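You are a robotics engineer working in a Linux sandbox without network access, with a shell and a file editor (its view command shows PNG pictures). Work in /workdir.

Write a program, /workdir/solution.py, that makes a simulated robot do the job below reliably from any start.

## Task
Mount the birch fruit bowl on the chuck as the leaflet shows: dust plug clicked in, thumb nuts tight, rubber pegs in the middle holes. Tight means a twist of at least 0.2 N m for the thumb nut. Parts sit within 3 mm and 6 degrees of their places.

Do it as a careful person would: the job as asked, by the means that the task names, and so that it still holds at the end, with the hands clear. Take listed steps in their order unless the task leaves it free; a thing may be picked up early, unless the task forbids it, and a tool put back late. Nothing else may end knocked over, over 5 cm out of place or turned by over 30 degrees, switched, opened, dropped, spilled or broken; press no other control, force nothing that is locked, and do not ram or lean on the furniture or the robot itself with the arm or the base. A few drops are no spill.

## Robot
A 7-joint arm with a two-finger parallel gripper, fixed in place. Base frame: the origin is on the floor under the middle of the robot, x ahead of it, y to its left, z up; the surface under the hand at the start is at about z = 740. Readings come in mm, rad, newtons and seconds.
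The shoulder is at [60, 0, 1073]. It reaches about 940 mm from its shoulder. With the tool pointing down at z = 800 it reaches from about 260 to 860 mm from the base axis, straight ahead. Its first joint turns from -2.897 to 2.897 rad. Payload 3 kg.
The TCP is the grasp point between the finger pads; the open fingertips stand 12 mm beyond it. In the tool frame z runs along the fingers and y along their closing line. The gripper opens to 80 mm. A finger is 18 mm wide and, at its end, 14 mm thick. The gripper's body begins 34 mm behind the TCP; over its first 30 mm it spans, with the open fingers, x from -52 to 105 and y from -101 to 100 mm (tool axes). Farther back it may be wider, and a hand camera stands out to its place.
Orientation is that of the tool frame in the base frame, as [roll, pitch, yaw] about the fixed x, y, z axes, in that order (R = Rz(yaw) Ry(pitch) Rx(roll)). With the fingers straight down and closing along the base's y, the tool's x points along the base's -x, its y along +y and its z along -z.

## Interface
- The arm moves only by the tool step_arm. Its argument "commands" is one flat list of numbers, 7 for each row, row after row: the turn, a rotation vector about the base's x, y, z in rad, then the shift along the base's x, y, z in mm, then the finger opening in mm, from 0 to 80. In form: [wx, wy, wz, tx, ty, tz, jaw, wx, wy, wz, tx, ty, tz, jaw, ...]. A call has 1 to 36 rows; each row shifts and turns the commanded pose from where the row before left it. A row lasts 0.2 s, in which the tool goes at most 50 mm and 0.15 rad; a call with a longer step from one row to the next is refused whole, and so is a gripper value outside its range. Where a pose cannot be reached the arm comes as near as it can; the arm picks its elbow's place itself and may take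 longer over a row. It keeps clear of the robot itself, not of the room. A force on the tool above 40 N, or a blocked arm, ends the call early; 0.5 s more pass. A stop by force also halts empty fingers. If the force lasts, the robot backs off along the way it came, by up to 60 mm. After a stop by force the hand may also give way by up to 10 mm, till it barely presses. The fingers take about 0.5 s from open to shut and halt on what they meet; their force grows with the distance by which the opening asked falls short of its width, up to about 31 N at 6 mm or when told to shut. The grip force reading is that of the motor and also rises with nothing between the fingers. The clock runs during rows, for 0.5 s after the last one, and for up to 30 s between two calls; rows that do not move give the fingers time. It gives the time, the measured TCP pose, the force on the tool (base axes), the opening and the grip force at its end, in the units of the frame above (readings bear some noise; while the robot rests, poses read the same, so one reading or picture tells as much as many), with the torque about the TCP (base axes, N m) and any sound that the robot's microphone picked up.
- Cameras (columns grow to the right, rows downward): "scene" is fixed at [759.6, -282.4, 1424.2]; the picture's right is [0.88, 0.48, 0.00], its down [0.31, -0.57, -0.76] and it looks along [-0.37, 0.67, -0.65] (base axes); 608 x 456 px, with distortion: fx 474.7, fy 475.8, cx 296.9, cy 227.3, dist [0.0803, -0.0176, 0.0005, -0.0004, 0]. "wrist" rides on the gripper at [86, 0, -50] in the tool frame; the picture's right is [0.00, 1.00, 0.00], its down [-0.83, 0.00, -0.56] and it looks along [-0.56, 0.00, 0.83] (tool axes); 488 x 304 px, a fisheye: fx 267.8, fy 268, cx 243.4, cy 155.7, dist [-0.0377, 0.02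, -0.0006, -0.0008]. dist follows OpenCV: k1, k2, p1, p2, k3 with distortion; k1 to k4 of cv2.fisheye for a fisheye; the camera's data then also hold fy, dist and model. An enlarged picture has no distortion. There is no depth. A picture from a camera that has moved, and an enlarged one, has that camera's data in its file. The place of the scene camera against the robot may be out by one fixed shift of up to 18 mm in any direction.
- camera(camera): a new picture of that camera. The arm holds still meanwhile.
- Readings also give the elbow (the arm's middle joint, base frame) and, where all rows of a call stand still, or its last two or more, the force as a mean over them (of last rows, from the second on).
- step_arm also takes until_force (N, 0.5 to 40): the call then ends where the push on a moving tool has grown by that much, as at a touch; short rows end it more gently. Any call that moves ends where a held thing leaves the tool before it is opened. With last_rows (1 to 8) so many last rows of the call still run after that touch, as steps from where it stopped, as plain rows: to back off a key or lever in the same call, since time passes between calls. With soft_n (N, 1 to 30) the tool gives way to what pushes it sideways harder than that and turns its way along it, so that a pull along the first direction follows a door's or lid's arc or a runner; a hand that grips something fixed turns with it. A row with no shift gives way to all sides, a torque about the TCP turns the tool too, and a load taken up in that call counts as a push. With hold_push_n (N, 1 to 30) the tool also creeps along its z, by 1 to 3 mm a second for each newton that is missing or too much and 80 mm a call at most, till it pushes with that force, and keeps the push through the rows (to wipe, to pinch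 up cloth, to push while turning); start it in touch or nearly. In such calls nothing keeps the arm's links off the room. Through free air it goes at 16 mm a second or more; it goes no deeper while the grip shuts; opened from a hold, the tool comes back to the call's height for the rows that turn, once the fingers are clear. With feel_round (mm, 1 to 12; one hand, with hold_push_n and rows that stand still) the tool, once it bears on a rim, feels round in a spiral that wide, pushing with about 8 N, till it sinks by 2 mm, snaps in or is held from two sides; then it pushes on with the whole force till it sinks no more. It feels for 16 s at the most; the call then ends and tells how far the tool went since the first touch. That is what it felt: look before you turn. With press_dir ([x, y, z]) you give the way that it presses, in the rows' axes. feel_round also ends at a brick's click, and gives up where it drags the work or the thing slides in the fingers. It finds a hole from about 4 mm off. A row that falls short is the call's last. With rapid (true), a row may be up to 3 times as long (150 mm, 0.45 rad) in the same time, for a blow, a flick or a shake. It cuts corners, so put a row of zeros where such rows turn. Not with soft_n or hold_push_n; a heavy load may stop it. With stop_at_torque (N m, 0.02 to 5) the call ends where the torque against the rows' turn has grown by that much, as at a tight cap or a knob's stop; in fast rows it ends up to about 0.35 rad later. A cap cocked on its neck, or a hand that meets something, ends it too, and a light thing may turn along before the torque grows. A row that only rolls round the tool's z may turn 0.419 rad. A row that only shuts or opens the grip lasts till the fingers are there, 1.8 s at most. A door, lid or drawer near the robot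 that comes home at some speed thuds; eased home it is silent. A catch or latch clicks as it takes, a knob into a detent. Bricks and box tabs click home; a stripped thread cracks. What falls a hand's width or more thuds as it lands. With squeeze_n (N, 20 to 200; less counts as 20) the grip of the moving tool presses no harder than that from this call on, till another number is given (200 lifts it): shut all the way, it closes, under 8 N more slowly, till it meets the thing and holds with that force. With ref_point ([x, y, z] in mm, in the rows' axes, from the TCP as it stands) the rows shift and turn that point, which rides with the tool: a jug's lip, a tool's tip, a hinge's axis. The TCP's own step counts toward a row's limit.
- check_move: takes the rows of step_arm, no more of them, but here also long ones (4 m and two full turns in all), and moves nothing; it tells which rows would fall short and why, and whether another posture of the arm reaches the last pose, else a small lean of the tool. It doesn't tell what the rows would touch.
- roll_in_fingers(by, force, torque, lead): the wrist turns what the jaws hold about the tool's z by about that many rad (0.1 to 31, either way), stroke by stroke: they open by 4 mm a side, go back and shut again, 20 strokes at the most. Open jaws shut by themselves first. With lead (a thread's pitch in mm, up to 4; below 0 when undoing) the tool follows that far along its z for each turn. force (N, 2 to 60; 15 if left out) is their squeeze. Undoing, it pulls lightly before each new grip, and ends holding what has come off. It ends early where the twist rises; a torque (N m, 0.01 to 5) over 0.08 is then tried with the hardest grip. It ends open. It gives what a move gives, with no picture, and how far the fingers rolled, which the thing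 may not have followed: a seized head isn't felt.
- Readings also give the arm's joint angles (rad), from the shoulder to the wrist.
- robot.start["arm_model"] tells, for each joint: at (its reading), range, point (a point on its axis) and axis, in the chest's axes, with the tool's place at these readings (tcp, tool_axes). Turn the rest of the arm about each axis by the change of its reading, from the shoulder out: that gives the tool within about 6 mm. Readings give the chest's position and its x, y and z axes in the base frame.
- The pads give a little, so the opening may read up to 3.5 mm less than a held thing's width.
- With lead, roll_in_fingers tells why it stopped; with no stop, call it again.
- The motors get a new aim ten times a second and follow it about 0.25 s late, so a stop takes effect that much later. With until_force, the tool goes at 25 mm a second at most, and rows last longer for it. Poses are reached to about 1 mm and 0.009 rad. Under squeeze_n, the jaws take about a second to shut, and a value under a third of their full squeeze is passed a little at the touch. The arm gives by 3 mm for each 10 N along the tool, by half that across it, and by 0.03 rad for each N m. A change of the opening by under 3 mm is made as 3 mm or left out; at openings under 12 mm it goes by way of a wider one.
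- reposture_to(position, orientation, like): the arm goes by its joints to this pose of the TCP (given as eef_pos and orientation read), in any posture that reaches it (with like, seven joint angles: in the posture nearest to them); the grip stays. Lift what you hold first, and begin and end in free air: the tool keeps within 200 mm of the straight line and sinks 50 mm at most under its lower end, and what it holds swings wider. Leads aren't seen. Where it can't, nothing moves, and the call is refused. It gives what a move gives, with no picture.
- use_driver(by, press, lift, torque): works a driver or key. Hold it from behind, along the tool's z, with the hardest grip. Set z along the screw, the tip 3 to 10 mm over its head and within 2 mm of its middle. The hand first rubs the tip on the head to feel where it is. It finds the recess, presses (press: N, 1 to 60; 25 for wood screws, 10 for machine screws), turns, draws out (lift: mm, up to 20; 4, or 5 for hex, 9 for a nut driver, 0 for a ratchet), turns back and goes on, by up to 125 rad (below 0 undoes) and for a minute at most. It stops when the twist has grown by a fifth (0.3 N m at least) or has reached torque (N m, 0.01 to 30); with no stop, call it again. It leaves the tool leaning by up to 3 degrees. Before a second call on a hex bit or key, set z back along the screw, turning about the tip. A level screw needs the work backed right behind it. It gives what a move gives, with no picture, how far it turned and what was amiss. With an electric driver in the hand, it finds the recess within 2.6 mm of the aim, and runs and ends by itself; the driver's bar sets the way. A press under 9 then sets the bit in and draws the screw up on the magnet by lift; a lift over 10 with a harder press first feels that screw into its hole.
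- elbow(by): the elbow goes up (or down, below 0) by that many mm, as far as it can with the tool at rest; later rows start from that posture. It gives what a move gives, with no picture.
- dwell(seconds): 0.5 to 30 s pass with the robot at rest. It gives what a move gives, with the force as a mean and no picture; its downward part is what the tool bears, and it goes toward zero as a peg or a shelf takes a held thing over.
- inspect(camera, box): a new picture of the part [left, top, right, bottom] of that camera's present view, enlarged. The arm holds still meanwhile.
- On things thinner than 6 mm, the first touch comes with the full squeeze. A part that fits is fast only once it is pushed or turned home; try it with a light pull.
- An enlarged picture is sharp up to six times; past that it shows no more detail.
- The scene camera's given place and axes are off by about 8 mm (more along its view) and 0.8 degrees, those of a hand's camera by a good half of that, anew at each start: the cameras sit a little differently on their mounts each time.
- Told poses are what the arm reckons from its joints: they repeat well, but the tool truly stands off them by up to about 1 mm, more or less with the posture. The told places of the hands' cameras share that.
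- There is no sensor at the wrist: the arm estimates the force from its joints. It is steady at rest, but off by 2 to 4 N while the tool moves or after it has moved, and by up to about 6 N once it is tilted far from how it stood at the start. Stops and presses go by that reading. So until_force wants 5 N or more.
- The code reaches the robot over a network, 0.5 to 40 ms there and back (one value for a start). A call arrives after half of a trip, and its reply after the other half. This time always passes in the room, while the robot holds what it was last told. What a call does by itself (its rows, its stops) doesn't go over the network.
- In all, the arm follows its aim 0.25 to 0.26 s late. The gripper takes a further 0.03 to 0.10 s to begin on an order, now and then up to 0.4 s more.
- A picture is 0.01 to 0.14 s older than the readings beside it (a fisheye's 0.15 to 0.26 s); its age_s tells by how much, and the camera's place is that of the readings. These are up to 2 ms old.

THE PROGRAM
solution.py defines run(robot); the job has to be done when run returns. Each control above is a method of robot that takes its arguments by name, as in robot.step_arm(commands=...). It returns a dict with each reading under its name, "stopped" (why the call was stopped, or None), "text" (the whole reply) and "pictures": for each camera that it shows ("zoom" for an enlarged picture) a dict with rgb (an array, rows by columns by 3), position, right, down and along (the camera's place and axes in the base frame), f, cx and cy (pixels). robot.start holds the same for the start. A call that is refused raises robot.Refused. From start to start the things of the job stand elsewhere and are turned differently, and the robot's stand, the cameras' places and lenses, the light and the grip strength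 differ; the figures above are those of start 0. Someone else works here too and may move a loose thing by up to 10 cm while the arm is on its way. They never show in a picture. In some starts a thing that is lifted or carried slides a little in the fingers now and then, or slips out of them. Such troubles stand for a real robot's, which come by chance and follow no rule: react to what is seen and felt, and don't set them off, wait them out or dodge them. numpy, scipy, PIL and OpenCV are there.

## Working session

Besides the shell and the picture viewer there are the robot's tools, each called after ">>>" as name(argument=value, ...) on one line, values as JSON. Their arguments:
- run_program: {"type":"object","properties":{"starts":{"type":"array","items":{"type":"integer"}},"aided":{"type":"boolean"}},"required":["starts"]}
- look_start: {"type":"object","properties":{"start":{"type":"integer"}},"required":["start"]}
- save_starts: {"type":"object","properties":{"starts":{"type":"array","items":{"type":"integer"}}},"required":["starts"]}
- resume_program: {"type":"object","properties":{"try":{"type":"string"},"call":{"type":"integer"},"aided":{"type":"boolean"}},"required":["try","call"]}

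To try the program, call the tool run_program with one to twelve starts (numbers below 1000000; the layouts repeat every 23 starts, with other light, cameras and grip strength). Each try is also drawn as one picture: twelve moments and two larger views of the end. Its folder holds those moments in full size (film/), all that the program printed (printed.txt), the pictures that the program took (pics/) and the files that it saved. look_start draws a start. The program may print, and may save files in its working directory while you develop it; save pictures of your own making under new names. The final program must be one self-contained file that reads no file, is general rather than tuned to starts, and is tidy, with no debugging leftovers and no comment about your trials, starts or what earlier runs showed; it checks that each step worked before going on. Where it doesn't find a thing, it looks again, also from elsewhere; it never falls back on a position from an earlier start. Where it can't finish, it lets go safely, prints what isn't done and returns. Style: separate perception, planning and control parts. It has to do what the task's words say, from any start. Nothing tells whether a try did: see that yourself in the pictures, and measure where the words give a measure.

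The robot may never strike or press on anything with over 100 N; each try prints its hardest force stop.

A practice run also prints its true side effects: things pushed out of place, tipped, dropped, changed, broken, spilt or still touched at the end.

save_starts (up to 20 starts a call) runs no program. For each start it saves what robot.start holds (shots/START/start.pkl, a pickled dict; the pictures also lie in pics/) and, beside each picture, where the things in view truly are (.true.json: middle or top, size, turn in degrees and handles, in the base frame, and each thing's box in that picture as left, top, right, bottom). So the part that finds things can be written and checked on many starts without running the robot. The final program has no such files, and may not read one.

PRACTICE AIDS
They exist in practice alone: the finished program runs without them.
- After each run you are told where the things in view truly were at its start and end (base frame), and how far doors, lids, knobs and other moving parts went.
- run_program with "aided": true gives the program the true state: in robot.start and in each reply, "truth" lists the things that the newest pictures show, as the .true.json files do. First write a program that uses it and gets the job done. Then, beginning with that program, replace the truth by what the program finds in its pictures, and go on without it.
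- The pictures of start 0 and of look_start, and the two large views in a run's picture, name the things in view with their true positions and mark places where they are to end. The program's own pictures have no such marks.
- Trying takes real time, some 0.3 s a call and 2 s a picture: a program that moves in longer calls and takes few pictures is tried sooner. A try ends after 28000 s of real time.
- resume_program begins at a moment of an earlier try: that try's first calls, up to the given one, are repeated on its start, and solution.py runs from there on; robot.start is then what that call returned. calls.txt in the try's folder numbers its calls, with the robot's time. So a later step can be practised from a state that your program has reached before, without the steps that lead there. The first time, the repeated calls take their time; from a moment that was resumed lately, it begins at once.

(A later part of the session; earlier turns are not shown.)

View /workdir/tmp/m.png

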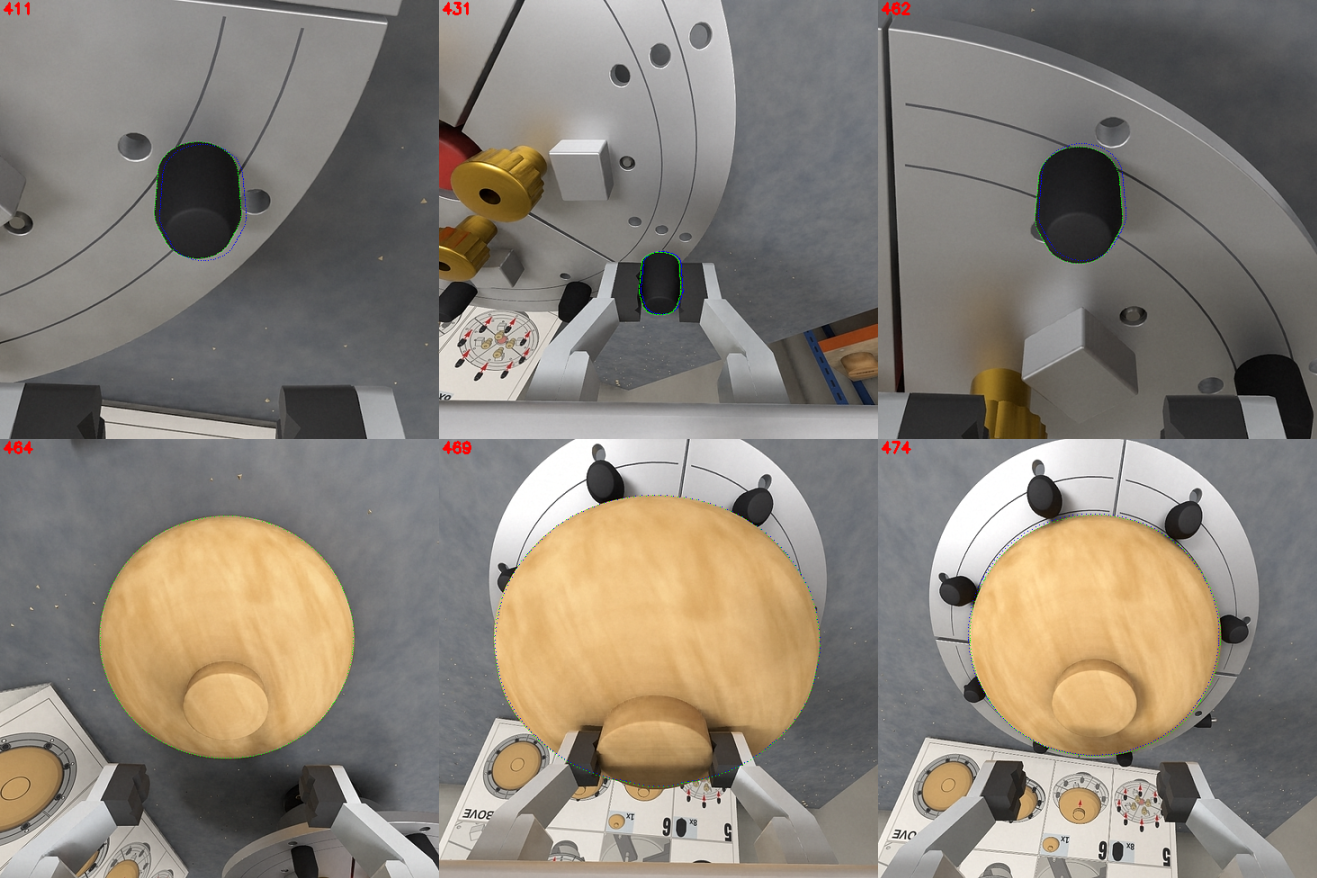

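```bash
cd /workdir && wc -l src/*.py && cat src/00_head.py src/10_base.py src/30_view.py
```

```text
   16 src/00_head.py
  135 src/10_base.py
  226 src/30_view.py
   98 src/40_parts.py
  187 src/45_find.py
  124 src/48_bench.py
  253 src/50_plan.py
  102 src/60_arm.py
   66 src/65_scout.py
  296 src/70_job.py
 1503 total
"""Mounts the fruit bowl in the chuck's button jaws, in the order of the leaflet.

Lengths are in mm and angles in rad. Perception fits the outlines of the kit's
parts to pictures from the hand camera, planning picks grasps and routes that
keep clear of what has been seen, and control carries them out and checks them.
"""

import collections
import copy
import dataclasses
import itertools

import cv2
import numpy as np
from scipy.spatial import ConvexHull, cKDTree
from scipy.spatial.transform import Rotation
# ============================================================================
# Geometry
# ============================================================================

UP = np.array([0.0, 0.0, 1.0])
FINGERS_DOWN = np.diag([-1.0, 1.0, -1.0])
QUARTERS = np.arange(4) * np.pi / 2
SHOULDER = np.array([60.0, 0.0, 1073.0])


def wrap(angle, period=2 * np.pi):
    return (angle + period / 2) % period - period / 2


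def unit(vector):
    return vector / np.maximum(np.linalg.norm(vector, axis=-1, keepdims=True), 1e-9)


def turn(rotvec):
    return Rotation.from_rotvec(rotvec).as_matrix()


def polar(radius, angle, z=0.0):
    radius, angle, z = np.broadcast_arrays(radius, angle, z)
    return np.stack([radius * np.cos(angle), radius * np.sin(angle), z], axis=-1).astype(float)


def lattice(xs, ys=None):
    """A level grid of points, indexed by row (y) and column (x)."""
    return np.stack(np.broadcast_arrays(xs[None], (xs if ys is None else ys)[:, None], 0.0), axis=-1)


def bearing(vector):
    return float(np.arctan2(vector[1], vector[0]))


def angle_about(axis, start, end):
    return np.arctan2(np.sum(np.cross(start, end) * axis, axis=-1), np.sum(start * end, axis=-1))


def apart(a, b):
    """Level distance between points."""
    return np.linalg.norm((np.asarray(a) - np.asarray(b))[..., :2], axis=-1)


class Pose:
    """A rigid placement: position p in mm and rotation matrix R."""

    def __init__(self, p=(0.0, 0.0, 0.0), R=np.eye(3)):
        self.p, self.R = np.array(p, float), np.array(R, float)

    @classmethod
    def level(cls, p, yaw=0.0):
        return cls(p, turn(UP * yaw))

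    @classmethod
    def tool(cls, p, heading, pitch=0.0):
        """Fingers down, the camera looking along heading; pitch tips its view downward."""
        return cls(p, turn(UP * heading) @ turn([0.0, pitch, 0.0]) @ FINGERS_DOWN)

    def __matmul__(self, other):
        return Pose(self.p + self.R @ other.p, self.R @ other.R)

    def __call__(self, points):
        return np.asarray(points, float) @ self.R.T + self.p

    def inverse(self):
        return Pose(-self.R.T @ self.p, self.R.T)

    def moved(self, shift, rotvec=(0.0, 0.0, 0.0)):
        """Shifted, and turned about its own origin, both in the outer axes."""
        return Pose(self.p + shift, turn(rotvec) @ self.R)

    def raised(self, height):
        return Pose(self.p + UP * height, self.R)

    def turn_to(self, other):
        return Rotation.from_matrix(other.R @ self.R.T).as_rotvec()

    @property
    def yaw(self):
        return bearing(self.R[:, 0])

    @property
    def heading(self):
        return wrap(bearing(self.R[:, 1]) - np.pi / 2)

    @property
    def lean(self):
        return float(np.arccos(np.clip(self.R[2, 2], -1.0, 1.0)))


def ring(radius, z, centre=(0.0, 0.0), count=48):
    return polar(radius, np.arange(count) * 2 * np.pi / count, z) + [centre[0], centre[1], 0.0]


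def lathe(*profile, count=48):
    return np.concatenate([ring(radius, z, count=count) for radius, z in profile])


def box(xs, ys, zs):
    return np.array(list(itertools.product(xs, ys, zs)), float)


def grown(points, margin):
    """Corners whose hull holds the points with a margin (one value, or one for each axis)."""
    return (np.reshape(points, (-1, 1, 3)) + box(*[(-1, 1)] * 3) * margin).reshape(-1, 3)


class Solid:
    """The convex hull of some points."""

    def __init__(self, points):
        hull = ConvexHull(points)
        self.corners, self.faces = hull.points[hull.vertices], hull.points[hull.simplices]
        self.planes = np.unique(hull.equations.round(3), axis=0)

    def distance(self, points):
        """How far the points are outside, at least; below 0 inside."""
        return (points @ self.planes[:, :3].T + self.planes[:, 3]).max(axis=-1)

    def skin(self, spacing=4.0):
        """Points all over the surface."""
        points = []
        for face in self.faces:
            count = int(np.linalg.norm(np.ptp(face, axis=0)) / spacing) + 1
            i, j = np.triu_indices(count + 1)
            points.append(np.column_stack([i, j - i, count - j]) / count @ face)
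        points = np.concatenate(points)
        return points[np.unique((points / spacing).round(), axis=0, return_index=True)[1]]


def drum(radius, bottom, top, centre=(0.0, 0.0)):
    return Solid(lathe((radius, bottom), (radius, top), count=16) + [centre[0], centre[1], 0.0])

# ============================================================================
# Perception: pictures and outline fitting
# ============================================================================

FAINTEST_EDGE = 2.5


class View:
    """A picture, the place and lens of its camera, and the solids known to stand in its way."""

    def __init__(self, picture, mount=Pose(), blockers=()):
        self.blockers = list(blockers)
        self.rgb = np.asarray(picture["rgb"], np.float32)
        axes = np.column_stack([picture["right"], picture["down"], picture["along"]])
        self.told = Pose(picture["position"], Rotation.from_matrix(axes).as_matrix())
        self.camera = self.told @ mount
        self.focal = np.array([picture["f"], picture.get("fy", picture["f"])], float)
        self.centre = np.array([picture["cx"], picture["cy"]], float)
        self.model = picture.get("model")
        self.dist = np.array(picture.get("dist", ()), float)
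        self.signals = {}

    def remounted(self, mount):
        view = copy.copy(self)
        view.camera = self.told @ mount
        return view

    def _fisheye_gain(self, angle):
        return np.polyval([*self.dist[::-1], 1.0], angle ** 2)

    def project(self, points):
        local = (np.asarray(points, float) - self.camera.p) @ self.camera.R
        if self.model == "fisheye":
            angle = np.arctan2(np.linalg.norm(local[..., :2], axis=-1, keepdims=True), local[..., 2:])
            angle = np.minimum(angle, 1.6)
            flat = unit(local[..., :2]) * angle * self._fisheye_gain(angle)
        else:
            flat = local[..., :2] / np.maximum(local[..., 2:], 1e-3)
            if self.model is not None:
                k1, k2, p1, p2, k3 = self.dist
                x, y = flat[..., 0], flat[..., 1]
                r2 = np.minimum(x * x + y * y, 1.2)
                gain = 1 + r2 * (k1 + r2 * (k2 + r2 * k3))
                flat = np.stack([x * gain + 2 * p1 * x * y + p2 * (r2 + 2 * x * x),
                                 y * gain + 2 * p2 * x * y + p1 * (r2 + 2 * y * y)], axis=-1)
        return np.clip(flat * self.focal + self.centre, -1e5, 1e5)

    def hulls(self, solids):
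        """The outlines in the picture of convex solids, as far as they lie in front of the camera."""
        outlines = []
        for solid in solids:
            depth = ((solid - self.camera.p) @ self.camera.R[:, 2] - 25.0)[:, None]
            front = depth[:, 0] > 0
            share = (depth[front] / (depth[front] - depth[~front].T))[..., None]
            cuts = solid[front, None] * (1 - share) + solid[~front] * share
            if front.any():
                outlines.append(cv2.convexHull(np.float32(self.project(np.vstack([solid[front], *cuts])))))
        return outlines

    def unblocked(self, blockers=()):
        """An image that is 1 where no known solid stands in the way."""
        free = np.ones(self.rgb.shape[:2], np.float32)
        for hull in self.hulls([*self.blockers, *blockers]):
            cv2.fillConvexPoly(free, hull.astype(np.int32), 0.0)
        return free

    def sees(self, pixels, margin=2.0):
        size = np.array(self.rgb.shape[1::-1])
        return np.all((pixels >= margin) & (pixels <= size - 1 - margin), axis=-1)

    def mm_per_pixel(self, points):
        offset = np.asarray(points, float) - self.camera.p
        if self.model == "fisheye":
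            return np.linalg.norm(offset, axis=-1) / self.focal[0]
        return np.maximum(offset @ self.camera.R[:, 2], 1.0) / self.focal[0]

    def signal(self, weights):
        """A slightly smoothed mix of the colour channels."""
        if weights not in self.signals:
            self.signals[weights] = cv2.GaussianBlur(self.rgb @ np.float32(weights), (0, 0), 0.8)
        return self.signals[weights]

    def sample(self, image, pixels):
        pixels = np.asarray(pixels, np.float32)
        grid = pixels if pixels.ndim == 3 else pixels[None]
        values = cv2.remap(image, grid[..., 0], grid[..., 1], cv2.INTER_LINEAR,
                           borderMode=cv2.BORDER_REPLICATE)
        return values if pixels.ndim == 3 else values[0]


class Shape:
    """What a part looks like: a union of convex solids, and level rims.

    The part stands out from its surroundings in the colour mix `signal`. Of
    the solids' outline only the stretch between the heights `span` is used.
    Each rim is a closed, anticlockwise loop of points with a sign: +1 if the
    signal is higher inside it, -1 if it is lower.
    """

    def __init__(self, signal, solids=(), rims=(), span=(-np.inf, np.inf), spacing=1.0):
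        self.signal, self.solids, self.rims = signal, solids, rims
        self.span, self.spacing = span, spacing

    def outline(self, view, pose):
        """Points of the part's visible edges, and the picture direction in which the signal falls."""
        points, normals = [np.zeros((0, 3))], [np.zeros((0, 2))]
        hulls = view.hulls(map(pose, self.solids))
        for index, solid in enumerate(self.solids):
            order = cv2.convexHull(view.project(pose(solid)).astype(np.float32), returnPoints=False)
            loop, normal = self._along(view, pose, solid[order.ravel()])
            keep = (loop[:, 2] >= self.span[0]) & (loop[:, 2] <= self.span[1])
            keep &= ~covered(view.project(pose(loop)) + normal, hulls[:index] + hulls[index + 1:])
            points.append(loop[keep])
            normals.append(normal[keep])
        for rim, sign in self.rims:
            loop, normal = self._along(view, pose, rim)
            points.append(loop)
            normals.append(sign * normal)
        return np.concatenate(points), np.concatenate(normals)

    def _along(self, view, pose, corners):
        """Evenly spaced points of a closed loop, with outward normals in the picture."""
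        ring = np.vstack([corners, corners[:1]])
        length = np.r_[0.0, np.cumsum(np.linalg.norm(np.diff(ring, axis=0), axis=1))]
        marks = np.arange(self.spacing / 2, length[-1], self.spacing)

        def at(distance):
            return np.column_stack([np.interp(distance % length[-1], length, axis) for axis in ring.T])

        tangent = unit(view.project(pose(at(marks + 0.3))) - view.project(pose(at(marks - 0.3))))
        area = cv2.contourArea(view.project(pose(corners)).astype(np.float32), True)
        return at(marks), np.sign(area) * np.column_stack([tangent[:, 1], -tangent[:, 0]])


def covered(pixels, hulls):
    """Which pixels lie inside any of the convex polygons."""
    hidden = np.zeros(len(pixels), bool)
    for hull in hulls:
        corners = hull.reshape(-1, 2)
        sides = np.roll(corners, -1, axis=0) - corners
        offset = pixels[:, None] - corners
        cross = sides[:, 0] * offset[..., 1] - sides[:, 1] * offset[..., 0]
        hidden |= np.all(cross >= 0, axis=1) | np.all(cross <= 0, axis=1)
    return hidden


class Edges:
    """Where the edges of a shape are found in one view, searched for `reach` mm about a pose."""

    def __init__(self, view, shape, pose, reach, blockers=()):
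        points, normals = shape.outline(view, pose)
        pixels = view.project(pose(points))
        usable = view.sees(pixels, 4.0) & ~covered(pixels, view.hulls([*view.blockers, *blockers]))
        self.view, self.shown = view, float(usable.sum()) / max(len(usable), 1)
        self.expected = int(usable.sum())
        points, normals, pixels = points[usable], normals[usable], pixels[usable]
        scale = view.mm_per_pixel(pose(points))
        found, offset = np.zeros(len(points), bool), np.zeros(len(points))
        if len(points):
            found, offset = self._steepest(view.signal(shape.signal), pixels, normals,
                                           max(reach / np.median(scale), 2.0))
        self.points, self.normals, self.scale = points[found], normals[found], scale[found]
        self.pixels = (pixels + offset[:, None] * normals)[found]

    def _steepest(self, image, pixels, normals, reach):
        steps = np.arange(-np.ceil(reach) - 1.5, np.ceil(reach) + 1.6, 0.5)
        along = np.column_stack([-normals[:, 1], normals[:, 0]])
        line = pixels[:, None] + steps[None, :, None] * normals[:, None]
        profile = np.mean([self.view.sample(image, line + side * along[:, None]) for side in (-1, 0, 1)], axis=0)
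        fall = profile[:, :-2] - profile[:, 2:]
        peak = (fall[:, 1:-1] >= fall[:, :-2]) & (fall[:, 1:-1] > fall[:, 2:])
        merit = np.where(peak, fall[:, 1:-1], 0.0) * (1 - 0.4 * (steps[2:-2] / steps[-1]) ** 2)
        best, rows = merit.argmax(axis=1), np.arange(len(pixels))
        left, top, right = (fall[rows, best + k] for k in range(3))
        nudge = 0.25 * (left - right) / np.minimum(left - 2 * top + right, -1e-6)
        return merit[rows, best] > FAINTEST_EDGE, steps[best + 2] + np.clip(nudge, -0.25, 0.25)

    def misfit(self, pose, view=None):
        """Distance in mm between each edge found and the shape's edge at this pose."""
        pixels = (view or self.view).project(pose(self.points))
        return np.sum((pixels - self.pixels) * self.normals, axis=1) * self.scale

    def support(self, pose):
        """The share of the edges in view that lie where this pose has them."""
        close = np.abs(self.misfit(pose)) < np.maximum(0.35, 0.9 * self.scale)
        return float(close.sum()) / max(self.expected, 12)


def robust_solve(misfit, spread, tolerance, start=None):
    """Gauss-Newton that discounts outliers; `spread` is each parameter's likely size."""
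    spread = np.asarray(spread, float)
    x = np.zeros(len(spread)) if start is None else np.array(start, float)
    for _ in range(6):
        residual = misfit(x)
        slopes = np.column_stack([(misfit(x + 1e-3 * step) - residual) * 1e3 for step in np.diag(spread)])
        weight = 1 / (tolerance ** 2 + residual ** 2) * tolerance ** 2 / (tolerance ** 2 + residual ** 2) / 4
        normal = slopes.T @ (slopes * weight[:, None]) + np.eye(len(x))
        change = -np.linalg.solve(normal, slopes.T @ (weight * residual) + x / spread)
        x += change * spread
        if np.abs(slopes @ change).max(initial=0.0) < 0.01:
            break
    return x


Fit = collections.namedtuple("Fit", "pose support shown")


def fit_shape(view, shape, guess, spread, reach, blockers=(), pivot=None):
    """Refines a pose. `spread` gives the likely shift along and turn about the x, y and z of `pivot`, or of the guess."""
    spread, pivot = np.asarray(spread, float), pivot or guess
    free = np.flatnonzero(spread)

    def placed(x):
        change = np.zeros(6)
        change[free] = x
        return pivot @ Pose(change[:3], turn(change[3:])) @ pivot.inverse() @ guess

    x = np.zeros(len(free))
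    for width in [*np.geomspace(max(reach, 0.8), 0.8, 2 + int(reach > 1.5) + int(reach > 4) * 2), 0.6]:
        edges = Edges(view, shape, placed(x), width, blockers)
        if len(edges.points) < 8:
            return Fit(guess, 0.0, edges.shown)
        tolerance = max(0.4 * width, 0.5 * np.median(edges.scale))
        x = robust_solve(lambda x: edges.misfit(placed(x)), spread[free], tolerance, x)
    return Fit(placed(x), edges.support(placed(x)), edges.shown)
```

```bash
cd /workdir && cat src/40_parts.py src/45_find.py src/48_bench.py
```

```text
# ============================================================================
# Perception: the kit (z = 0 where a part rests; on the chuck, at the jaws' top)
# ============================================================================

BRIGHT, DARK = (0.33, 0.34, 0.33), (-0.5, -0.4, -0.1)
RED, YELLOW = (1.0, -0.7, -0.3), (0.7, 0.3, -1.0)
WOOD = ((0.35, 0.9), 0.25)

LEAFLET_HEIGHT, LEAFLET_BORDER = 310.0, 35.0
JAW_HEIGHT, BORE_TOP = 82.0, -4.0
STUD_RADIUS, STUD_TOP, DOWEL_RADIUS = 38.0, 23.0, 81.3
PLATE_TOP, PLATE_RADIUS, PEG_RING = 8.0, 126.6, 103.9
PLUG_TOP, PLUG_SNAP = 25.6, 6.4
NUT_THREAD = 6.0
LUG = np.array([64.8, 0.0, 21.0])
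LUG_SOLID = box((55.4, 74.2), (-11.0, 11.0), (PLATE_TOP, LUG[2]))
PLATE_HOLES = np.vstack([[STUD_RADIUS, 0, 0], [DOWEL_RADIUS, 0, 0],
                         *(polar([88.8, PEG_RING, 118.0], side * np.pi / 8) for side in (-1, 1))])
JAWS = [Pose.level((0, 0, 0), angle) for angle in QUARTERS]


def sector(z, count=40):
    """The edge of a jaw plate."""
    def arc(radius, count):
        half = np.pi / 4 - np.arcsin(1.0 / radius)
        return polar(radius, np.linspace(-half, half, count), z)
    return np.vstack([arc(PLATE_RADIUS, count), arc(21.0, count // 4)[::-1]])


CHUCK = Shape(DARK, [jaw(box((20.15, 88.15), (-11.95, 11.95), (BORE_TOP, 0))) for jaw in JAWS],
              span=(-0.01, 1.0), spacing=1.5)
PLUG = Shape(RED, [lathe((10.0, 0), (10.0, 8.4)),
                   lathe((13.25, 8.4), (14.1, 9.2), (14.1, 24.4), (13.75, 25.2), (12.95, PLUG_TOP))], spacing=0.7)
NUT = Shape(YELLOW, [lathe((8.0, 0), (8.0, 14.1)),
                     lathe((12.8, 14.1), (12.8, 24.1), (12.1, 24.8), (10.8, 25.4))], spacing=0.7)
PEG = Shape(DARK, [lathe((8.55, 0), (8.55, 13.1), (6.45, 18.65), (5.85, 19.25))], spacing=0.5)
BOWL = Shape(YELLOW, [lathe((93.2, 0), (93.6, 5), (93.3, 10), (91.5, 17), (87.7, 25), (81.7, 33), (72.2, 40), (53, 46), count=96),
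                      lathe((25, 45), (25, 64))], spacing=2.5)
PLATE = Shape(BRIGHT, rims=[(ring(3.1, PLATE_TOP, hole, 24), -1) for hole in PLATE_HOLES] + [(sector(PLATE_TOP), 1)])

CHUCK_BULK = [drum(60.0, -JAW_HEIGHT, BORE_TOP)] + [solid for jaw in JAWS for solid in (
    Solid(jaw(box((20, 88), (-12, 12), (-22, 0)))),
    drum(3.0, 0.0, STUD_TOP, jaw([STUD_RADIUS, 0, 0])), drum(3.0, 0.0, PLATE_TOP, jaw([DOWEL_RADIUS, 0, 0])))]


@dataclasses.dataclass(eq=False)
class Kind:
    """A kind of part: how it looks, how it is held and where it goes."""

    name: str
    shape: Shape
    colour: object          # marks its colour in a plan view
    radius: float
    waist: float            # the height of its widest place
    bulk: list              # convex solids that hold it
    pinch: tuple            # the point between the pads
    floor: float            # the fingertips stay above this height
    width: float            # between the pads
    seats: list             # its poses on the chuck
    mouth: float            # it may first touch this far above its seat
    proud: float = 0.0      # it rests this far above its seat till it is pressed or screwed home
    stands_on: float = 0.0  # height of its holder

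    def __post_init__(self):
        self.skin = np.concatenate([solid.skin() for solid in self.bulk])


PLUGS = Kind(
    "dust plug", PLUG, lambda plan: plan.tint((-0.5, 0.22), 0.35), radius=14.1, waist=20.0,
    bulk=[drum(10.0, 0.0, 8.4), drum(14.1, 8.4, PLUG_TOP)], pinch=(0, 0, 20.0), floor=12.0, width=27.0,
    seats=[Pose((0, 0, 11.0 - PLUG_TOP))], mouth=10.6, proud=PLUG_SNAP)
PLATES = Kind(
    "jaw plate", PLATE, None, radius=60.0, waist=PLATE_TOP,
    bulk=[Solid(np.vstack([sector(0.0, 8), sector(PLATE_TOP, 8)])), Solid(LUG_SOLID)],
    pinch=(LUG[0], 0, 16.0), floor=10.0, width=20.5, seats=JAWS, mouth=STUD_TOP)
NUTS = Kind(
    "thumb nut", NUT, lambda plan: plan.tint((0.45, 1.0), 0.58), radius=12.8, waist=19.0,
    bulk=[drum(8.0, 0.0, 14.1), drum(12.8, 14.1, 25.4)], pinch=(0, 0, 20.5), floor=11.0, width=24.7,
    seats=[Pose(jaw([STUD_RADIUS, 0, PLATE_TOP])) for jaw in JAWS], mouth=STUD_TOP - PLATE_TOP, proud=NUT_THREAD)
PEGS = Kind(
    "rubber peg", PEG, lambda plan: 0.33 * (plan.black() - plan.tint(*WOOD)), radius=8.5, waist=10.0,
    bulk=[drum(4.0, -8.0, 0.0), drum(8.55, 0.0, 19.25)], pinch=(0, 0, 9.0), floor=3.0, width=16.0,
    seats=[Pose(polar(PEG_RING, angle, PLATE_TOP)) for angle in np.arange(1, 16, 2) * np.pi / 8],
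    mouth=8.0, stands_on=15.0)
BOWLS = Kind(
    "fruit bowl", BOWL, lambda plan: plan.tint(*WOOD), radius=94.0, waist=15.0,
    bulk=[Solid(lathe((94, 0), (92, 17), (82, 33), (72, 41), (54, 48), (25, 51), count=24)), drum(25.0, 50.0, 65.0)],
    pinch=(0, 0, 60.0), floor=54.0, width=50.0, seats=[Pose((0, 0, PLATE_TOP))], mouth=19.25)
KINDS = (PLUGS, PLATES, NUTS, PEGS, BOWLS)


def fingers(opening):
    """The corners of the fingers' convex pieces, in the tool frame."""
    inner = opening / 2
    return [piece * [1, side, 1] for side in (-1, 1) for piece in (
        box((-9, 9), (inner, inner + 14), (-12, 12)),
        np.vstack([box((-10, 10), (inner + 3, inner + 16), (-8,)), box((-11, 11), (inner + 3, inner + 34), (-34,))]))]

# ============================================================================
# Perception: finding things
# ============================================================================

WORK_RADIUS = 1000.0        # about the shoulder
BENCH_RADIUS = 620.0        # about the chuck


class PlanView:
    """A picture redrawn as if seen from straight above, true for things at one height."""

    def __init__(self, view, height, scale, blockers=(), about=SHOULDER, radius=WORK_RADIUS):
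        def shows(points):
            steep = unit(view.camera.p - points)[..., 2] > 0.4
            return view.sees(view.project(points)) & steep & (apart(points, about) < radius)

        coarse = lattice(np.arange(-radius, radius, 20.0)) + [about[0], about[1], height]
        shown = coarse[shows(coarse)] if shows(coarse).any() else coarse[0, :1]
        self.origin, self.scale = shown.min(axis=0) - [20.0, 20.0, 0.0], scale
        points = self.origin + lattice(*(np.arange(0.0, span + 40.0, scale) for span in np.ptp(shown, axis=0)[:2]))
        pixels = view.project(points)
        self.valid = shows(points) & (view.sample(view.unblocked(blockers), pixels) > 0.99)
        self.rgb = view.sample(view.rgb, pixels)

    def tint(self, hues, least_saturation):
        """Where the colour is warm; a hue of 0 is red and of 1 yellow."""
        red, green, blue = np.moveaxis(self.rgb, -1, 0)
        hue = (green - blue) / np.maximum(red - blue, 1.0)
        return 1.0 * ((red - blue > least_saturation * red + 5) & (hue > hues[0]) & (hue < hues[1]))

    def black(self):
        shade = self.shade()
        return (shade < np.nan_to_num(self.mean_over(shade, np.ones((41, 41)))) - 0.45) * (1 - self.tint((-1, 2), 0.4))

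    def shade(self):
        return np.log(self.rgb.mean(axis=-1) + 12)

    def mean_over(self, image, stencil):
        """The image's mean under the stencil, wherever at least a third of that is in view; else NaN."""
        stencil = np.float32(stencil) / stencil.sum()
        total, share = (cv2.filter2D(np.float32(layer), -1, stencil, borderType=cv2.BORDER_CONSTANT)
                        for layer in (image * self.valid, self.valid))
        return np.where(share > 0.33, total / np.maximum(share, 0.33), np.nan)

    def contrast(self, image, inside, outside):
        return np.nan_to_num(self.mean_over(image, inside) - self.mean_over(image, outside))

    def stencil_points(self, radius):
        count = np.ceil(radius / self.scale)
        return lattice(np.arange(-count, count + 1) * self.scale)

    def peaks(self, scores, least, spacing, count):
        """The highest peaks in a stack of score maps, each as (place, index of its map)."""
        best, which = np.max(scores, axis=0), np.argmax(scores, axis=0)
        found = []
        while len(found) < count and best.max() > least:
            row, column = np.unravel_index(best.argmax(), best.shape)
            found.append((self.origin + [column * self.scale, row * self.scale, 0.0], which[row, column]))
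            cv2.circle(best, (int(column), int(row)), int(spacing / self.scale), 0.0, -1)
        return found


def find_chuck(view, height, **region):
    """Fits of the chuck at the places that show a dark cross of its size, the best first."""
    plan = PlanView(view, height, 3.0, **region)
    grid, shade = plan.stencil_points(100.0), plan.shade()
    yaws, scores = np.radians(np.arange(0, 90, 5)), []
    for yaw in yaws:
        arms = []
        for angle in QUARTERS:
            along, across, _ = np.moveaxis(grid @ turn(UP * (yaw + angle)), -1, 0)
            span = (along > 28) & (along < 86)
            arms.append(plan.contrast(shade, span & (abs(abs(across) - 20) < 7), span & (abs(across) < 11)))
        scores.append(np.clip(arms, -0.3, 0.6).mean(axis=0) + np.clip(np.min(arms, axis=0), -0.3, 0.3))
    fits = [fit_shape(view, CHUCK, Pose.level(place, yaws[index]), [8, 8, 8, 0, 0, 0.1], 6.0)
            for place, index in plan.peaks(scores, 0.15, 40.0, 5)]
    return sorted((fit for fit in fits if fit.shown > 0.6), key=lambda fit: -fit.support)


def calibrate(views, chuck):
    """The hand camera's error of mounting and the chuck's pose that best explain views from several sides."""
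    edges = []
    for view in views:
        for fit in find_chuck(view, chuck.p[2], about=chuck.p, radius=150.0)[:1]:
            guess = Pose.level(fit.pose.p, chuck.yaw + wrap(fit.pose.yaw - chuck.yaw, np.pi / 2))
            fit = fit_shape(view, CHUCK, guess, [5, 5, 5, 0.015, 0.015, 0.02], 2.0)
            if fit.support > 0.6:
                edges.append(Edges(view, CHUCK, fit.pose, 0.8))
    if len(edges) < 5:
        return None

    def unpack(x):
        return Pose(x[:3], turn(x[3:6])), chuck.moved(x[6:9], UP * x[9])

    def misfit(x):
        mount, pose = unpack(x)
        return np.concatenate([found.misfit(pose, found.view.remounted(mount)) for found in edges])

    x = None
    for tolerance in (15.0, 3.0, 0.8):
        x = robust_solve(misfit, [5, 5, 5, 0.015, 0.015, 0.015, 20, 20, 20, 0.1], tolerance, x)
    return unpack(x) if np.median(np.abs(misfit(x))) < 0.8 else None


def plate_guesses(view, height, blockers, **region):
    """Poses at which the picture shows a light sector of a plate's size."""
    plan = PlanView(view, height + PLATE_TOP, 3.0, blockers, **region)
    grid, shade = plan.stencil_points(108.0), plan.shade()
    yaws, scores = np.radians(np.arange(0, 360, 10)), []
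    for yaw in yaws:
        x, y, _ = np.moveaxis(grid @ turn(UP * yaw) + LUG, -1, 0)
        depths = np.array([(x - y) / np.sqrt(2) - 1, (x + y) / np.sqrt(2) - 1, PLATE_RADIUS - np.hypot(x, y)])
        sides = []
        for side in range(3):
            beside = (np.delete(depths, side, axis=0).min(axis=0) > 8) & (np.hypot(x, y) > 25)
            sides.append(plan.contrast(shade, beside & (abs(depths[side] - 7) < 5), beside & (abs(depths[side] + 7) < 5)))
        scores.append(np.tanh(np.array(sides) / 0.3).mean(axis=0))
    return [Pose.level(place - UP * PLATE_TOP, yaws[index]) @ Pose(-LUG * [1, 1, 0])
            for place, index in plan.peaks(scores, 0.25, 40.0, 6)]


def round_guesses(view, kind, height, blockers, **region):
    """Poses at which the picture shows a patch of the kind's colour and size."""
    plan = PlanView(view, height + kind.waist, max(1.5, kind.radius / 25), blockers, **region)
    distance = np.linalg.norm(plan.stencil_points(1.8 * kind.radius), axis=-1) / kind.radius
    score = plan.contrast(kind.colour(plan), distance < 0.9, (distance > 1.2) & (distance < 1.8))
    return [Pose(place - UP * kind.waist) for place, _ in plan.peaks([score], 0.35, 2 * kind.radius, len(kind.seats) + 4)]


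def refit(view, kind, guess, reach, blockers=()):
    """Fits a part that stands level at the guess's height."""
    if kind is PLATES:
        return fit_shape(view, PLATE, guess, [reach, reach, 0, 0, 0, reach / 60], reach, [*blockers, guess(LUG_SOLID)])
    return fit_shape(view, kind.shape, guess, [reach, reach, 0, 0, 0, 0], reach, blockers)


def find_parts(view, kind, table, blockers=(), **region):
    """Fits of the upright parts of one kind that the picture shows."""
    height = table + kind.stands_on
    guesses = (plate_guesses(view, height, blockers, **region) if kind is PLATES
               else round_guesses(view, kind, height, blockers, **region))
    fits = [refit(view, kind, guess, np.clip(kind.radius / 3, 4.0, 9.0), blockers) for guess in guesses]
    return [fit for fit in fits if fit.support > 0.45 and fit.shown > 0.5]


def triangulate(first, second):
    """The points in space of the features that two undistorted pictures share."""
    sift, rays, descriptors = cv2.SIFT_create(), [], []
    for view in (first, second):
        grey = np.uint8(view.rgb.mean(axis=-1))
        keys, described = sift.detectAndCompute(grey, np.uint8(view.unblocked()))
        if len(keys) < 2:
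            return np.zeros((0, 3))
        flat = (np.array([key.pt for key in keys]) - view.centre) / view.focal
        rays.append(unit(np.column_stack([flat, np.ones(len(flat))])) @ view.camera.R.T)
        descriptors.append(described)
    points = []
    for best, rival in cv2.BFMatcher().knnMatch(*descriptors, k=2):
        lines = np.column_stack([rays[0][best.queryIdx], -rays[1][best.trainIdx]])
        baseline = second.camera.p - first.camera.p
        depths = np.linalg.lstsq(lines, baseline, rcond=None)[0]
        if best.distance < 0.85 * rival.distance and np.linalg.norm(lines @ depths - baseline) < 4.0:
            points.append(first.camera.p + depths[0] * lines[:, 0])
    return np.reshape(points, (-1, 3))


def find_leaflet(views, table):
    """The corners of the printed board that leans behind the chuck, or None."""
    points = np.vstack([triangulate(*pair) for pair in itertools.combinations(views, 2)])
    points = points[(points[:, 2] > table + 15) & (apart(points, SHOULDER) < 1300)]
    if len(points) < 20:
        return None
    trios = points[np.random.default_rng(0).integers(len(points), size=(600, 3))]
    normals = unit(np.cross(trios[:, 1] - trios[:, 0], trios[:, 2] - trios[:, 0]))
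    on_plane = np.abs(np.einsum("tk,tpk->tp", normals, points - trios[:, :1])) < 4.0
    on_plane[(np.abs(normals[:, 2]) > 0.85) | (np.linalg.norm(normals, axis=1) < 0.5)] = False
    points = points[on_plane[on_plane.sum(axis=1).argmax()]]
    if len(points) < 20:
        return None
    middle = points.mean(axis=0)
    normal = np.linalg.svd(points - middle, full_matrices=False)[2][2]
    across = unit(np.cross(UP, normal))
    slope = np.cross(normal, across)
    sides = np.percentile((points - middle) @ across, [1, 99]) + [-LEAFLET_BORDER, LEAFLET_BORDER]
    foot = (table - middle[2]) / slope[2]
    return middle + box(sides, (foot, foot + LEAFLET_HEIGHT), (0.0,))[:, :2] @ [across, slope]

# ============================================================================
# Perception: the map of the bench
# ============================================================================

@dataclasses.dataclass(eq=False)
class Part:
    kind: Kind
    pose: Pose

    @property
    def spot(self):
        return self.pose(self.kind.pinch)

    def corners(self):
        return [self.pose(solid.corners) for solid in self.kind.bulk]


class Bench:
    """Where the chuck, the fixed things and the parts are, as last seen."""

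    def __init__(self, chuck, leaflet):
        self.chuck, self.table = chuck, chuck.p[2] - JAW_HEIGHT
        self.loose, self.mounted = [], []
        self.fixtures, self.fixed_skin = [], np.zeros((0, 3))
        self.footprints, self.holders, self.ruled_out = [], [], []
        for solid in CHUCK_BULK:
            self.add_fixture(chuck(solid.corners))
        if leaflet is not None:
            self.add_fixture(grown(leaflet, 3.0))

    def add_fixture(self, corners):
        self.fixtures.append(corners)
        self.fixed_skin = np.vstack([self.fixed_skin, Solid(corners).skin()])
        self.footprints.append(corners[corners[:, 2] < self.table + 5])

    def others(self, part):
        return [other for other in self.loose + self.mounted if other is not part]

    def skin(self, without=None):
        """Points all over everything that stands on the bench."""
        return np.vstack([self.fixed_skin, *(part.pose(part.kind.skin) for part in self.others(without))])

    def blockers(self, height, without=None):
        """What of the known things rises above this height, and so can hide things there."""
        solids = self.fixtures + [corners for part in self.others(without) for corners in part.corners()]
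        return [np.maximum(corners, [-np.inf, -np.inf, height]) for corners in solids if corners[:, 2].max() > height + 3]

    def free_seats(self, kind):
        """Where parts of this kind are yet to be set down on the chuck, the farthest from the arm first."""
        seats = [Part(kind, self.chuck @ seat.raised(kind.proud)) for seat in kind.seats]
        return [seat.pose for seat in sorted(seats, key=lambda seat: -apart(seat.spot, SHOULDER))
                if all(apart(seat.spot, part.spot) > 10 for part in self.mounted if part.kind is kind)]

    def missing(self, kind):
        return len(kind.seats) - sum(part.kind is kind for part in self.loose + self.mounted)

    def take_stock(self, views, kind, about, radius):
        """Enters missing parts of a kind, those first that most pictures agree on."""
        blockers = self.blockers(self.table + kind.stands_on + kind.waist)
        sightings = [(Part(kind, fit.pose), fit.support ** 2, view.mm_per_pixel(fit.pose.p)) for view in views
                     for fit in find_parts(view, kind, self.table, blockers, about=about, radius=radius)]

        def credit(part):
            doubted = any(other.kind is kind and apart(other.spot, part.spot) < 15 for other in self.ruled_out)
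            return sum(weight for other, weight, _ in sightings if apart(other.spot, part.spot) < 12) * (0.2 if doubted else 1)

        for part, _, _ in sorted(sightings, key=lambda seen: seen[2] / seen[1] - 100 * credit(seen[0])):
            if self.missing(kind) and credit(part) > 0.45 and self.has_room_for(part):
                self.enter(part)

    def has_room_for(self, part):
        return all(apart(part.spot, other.spot) > 0.6 * (part.kind.radius + other.kind.radius) for other in self.loose)

    def enter(self, part):
        self.loose.append(part)
        self.footprints.extend(part.corners())
        if part.kind.stands_on and all(apart(holder.p, part.spot) > 10 for holder in self.holders):
            self.holders.append(part.pose)
            self.add_fixture(lathe((36, self.table), (36, part.pose.p[2]), count=12) + part.pose.p * [1, 1, 0])

    def dressed(self, part, seats):
        """The bench as it will be with this part gone from its place, and ones like it at the seats."""
        future = copy.copy(self)
        future.loose = [other for other in self.loose if other is not part]
        future.mounted = self.mounted + [Part(part.kind, seat) for seat in seats]
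        return future

    def sight(self, view, part, reach):
        """Fits a loose part anew. True if it is there."""
        blockers = self.blockers(part.pose.p[2] + part.kind.waist, part)
        fit = refit(view, part.kind, part.pose, reach, blockers)
        if fit.support < 0.5 or fit.shown < 0.25:
            return False
        part.pose = fit.pose
        return True

    def sight_chuck(self, view, blockers):
        """The chuck's pose as this picture shows it, from the plates on it or else from its jaws."""
        plates = [self.chuck.inverse() @ part.pose for part in self.mounted if part.kind is PLATES]
        shape = Shape(BRIGHT, rims=[(plate(rim), sign) for plate in plates for rim, sign in PLATE.rims]) if plates else CHUCK
        height = self.chuck.p[2] + (PLATE_TOP if plates else 0.0)
        fit = fit_shape(view, shape, self.chuck, [1, 1, 1, 0, 0, 0.004], 2.0, [*blockers, *self.blockers(height)])
        return fit.pose if fit.support > 0.5 and fit.shown > 0.08 else self.chuck

    def sight_placed(self, view, part):
        """The pose of a part that has been left on the chuck, where it may sit high or tilted; None if it isn't seen."""
        blockers = self.blockers(part.pose.p[2] + part.kind.waist, part) + own_blockers(part)
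        fits = [fit_shape(view, part.kind.shape, part.pose.raised(height), [0.5, 0.5, 4.0, 0.01, 0.01, 0.005], 3.0, blockers)
                for height in (0.0, 5.0, -5.0)]
        fit = max(fits, key=lambda fit: fit.support)
        return fit.pose if fit.support > 0.45 else None


def own_blockers(part):
    return [part.pose(LUG_SOLID)] if part.kind is PLATES else []


def sight_held(view, part, tool):
    """The pose of a part between the fingers, where it may have slid or swivelled; None if it isn't seen."""
    snug, loose = (fit_shape(view, part.kind.shape, part.pose, spread, reach, own_blockers(part), Pose(part.spot, tool.R))
                   for spread, reach in (([1.0, 0.5, 1.0, 0.003, 0.005, 0.02], 2.5), ([3.0, 0.5, 3.0, 0.01, 0.1, 0.03], 6.0)))
    fit = loose if loose.support > snug.support + 0.1 else snug
    return fit.pose if fit.support > 0.4 else None
```

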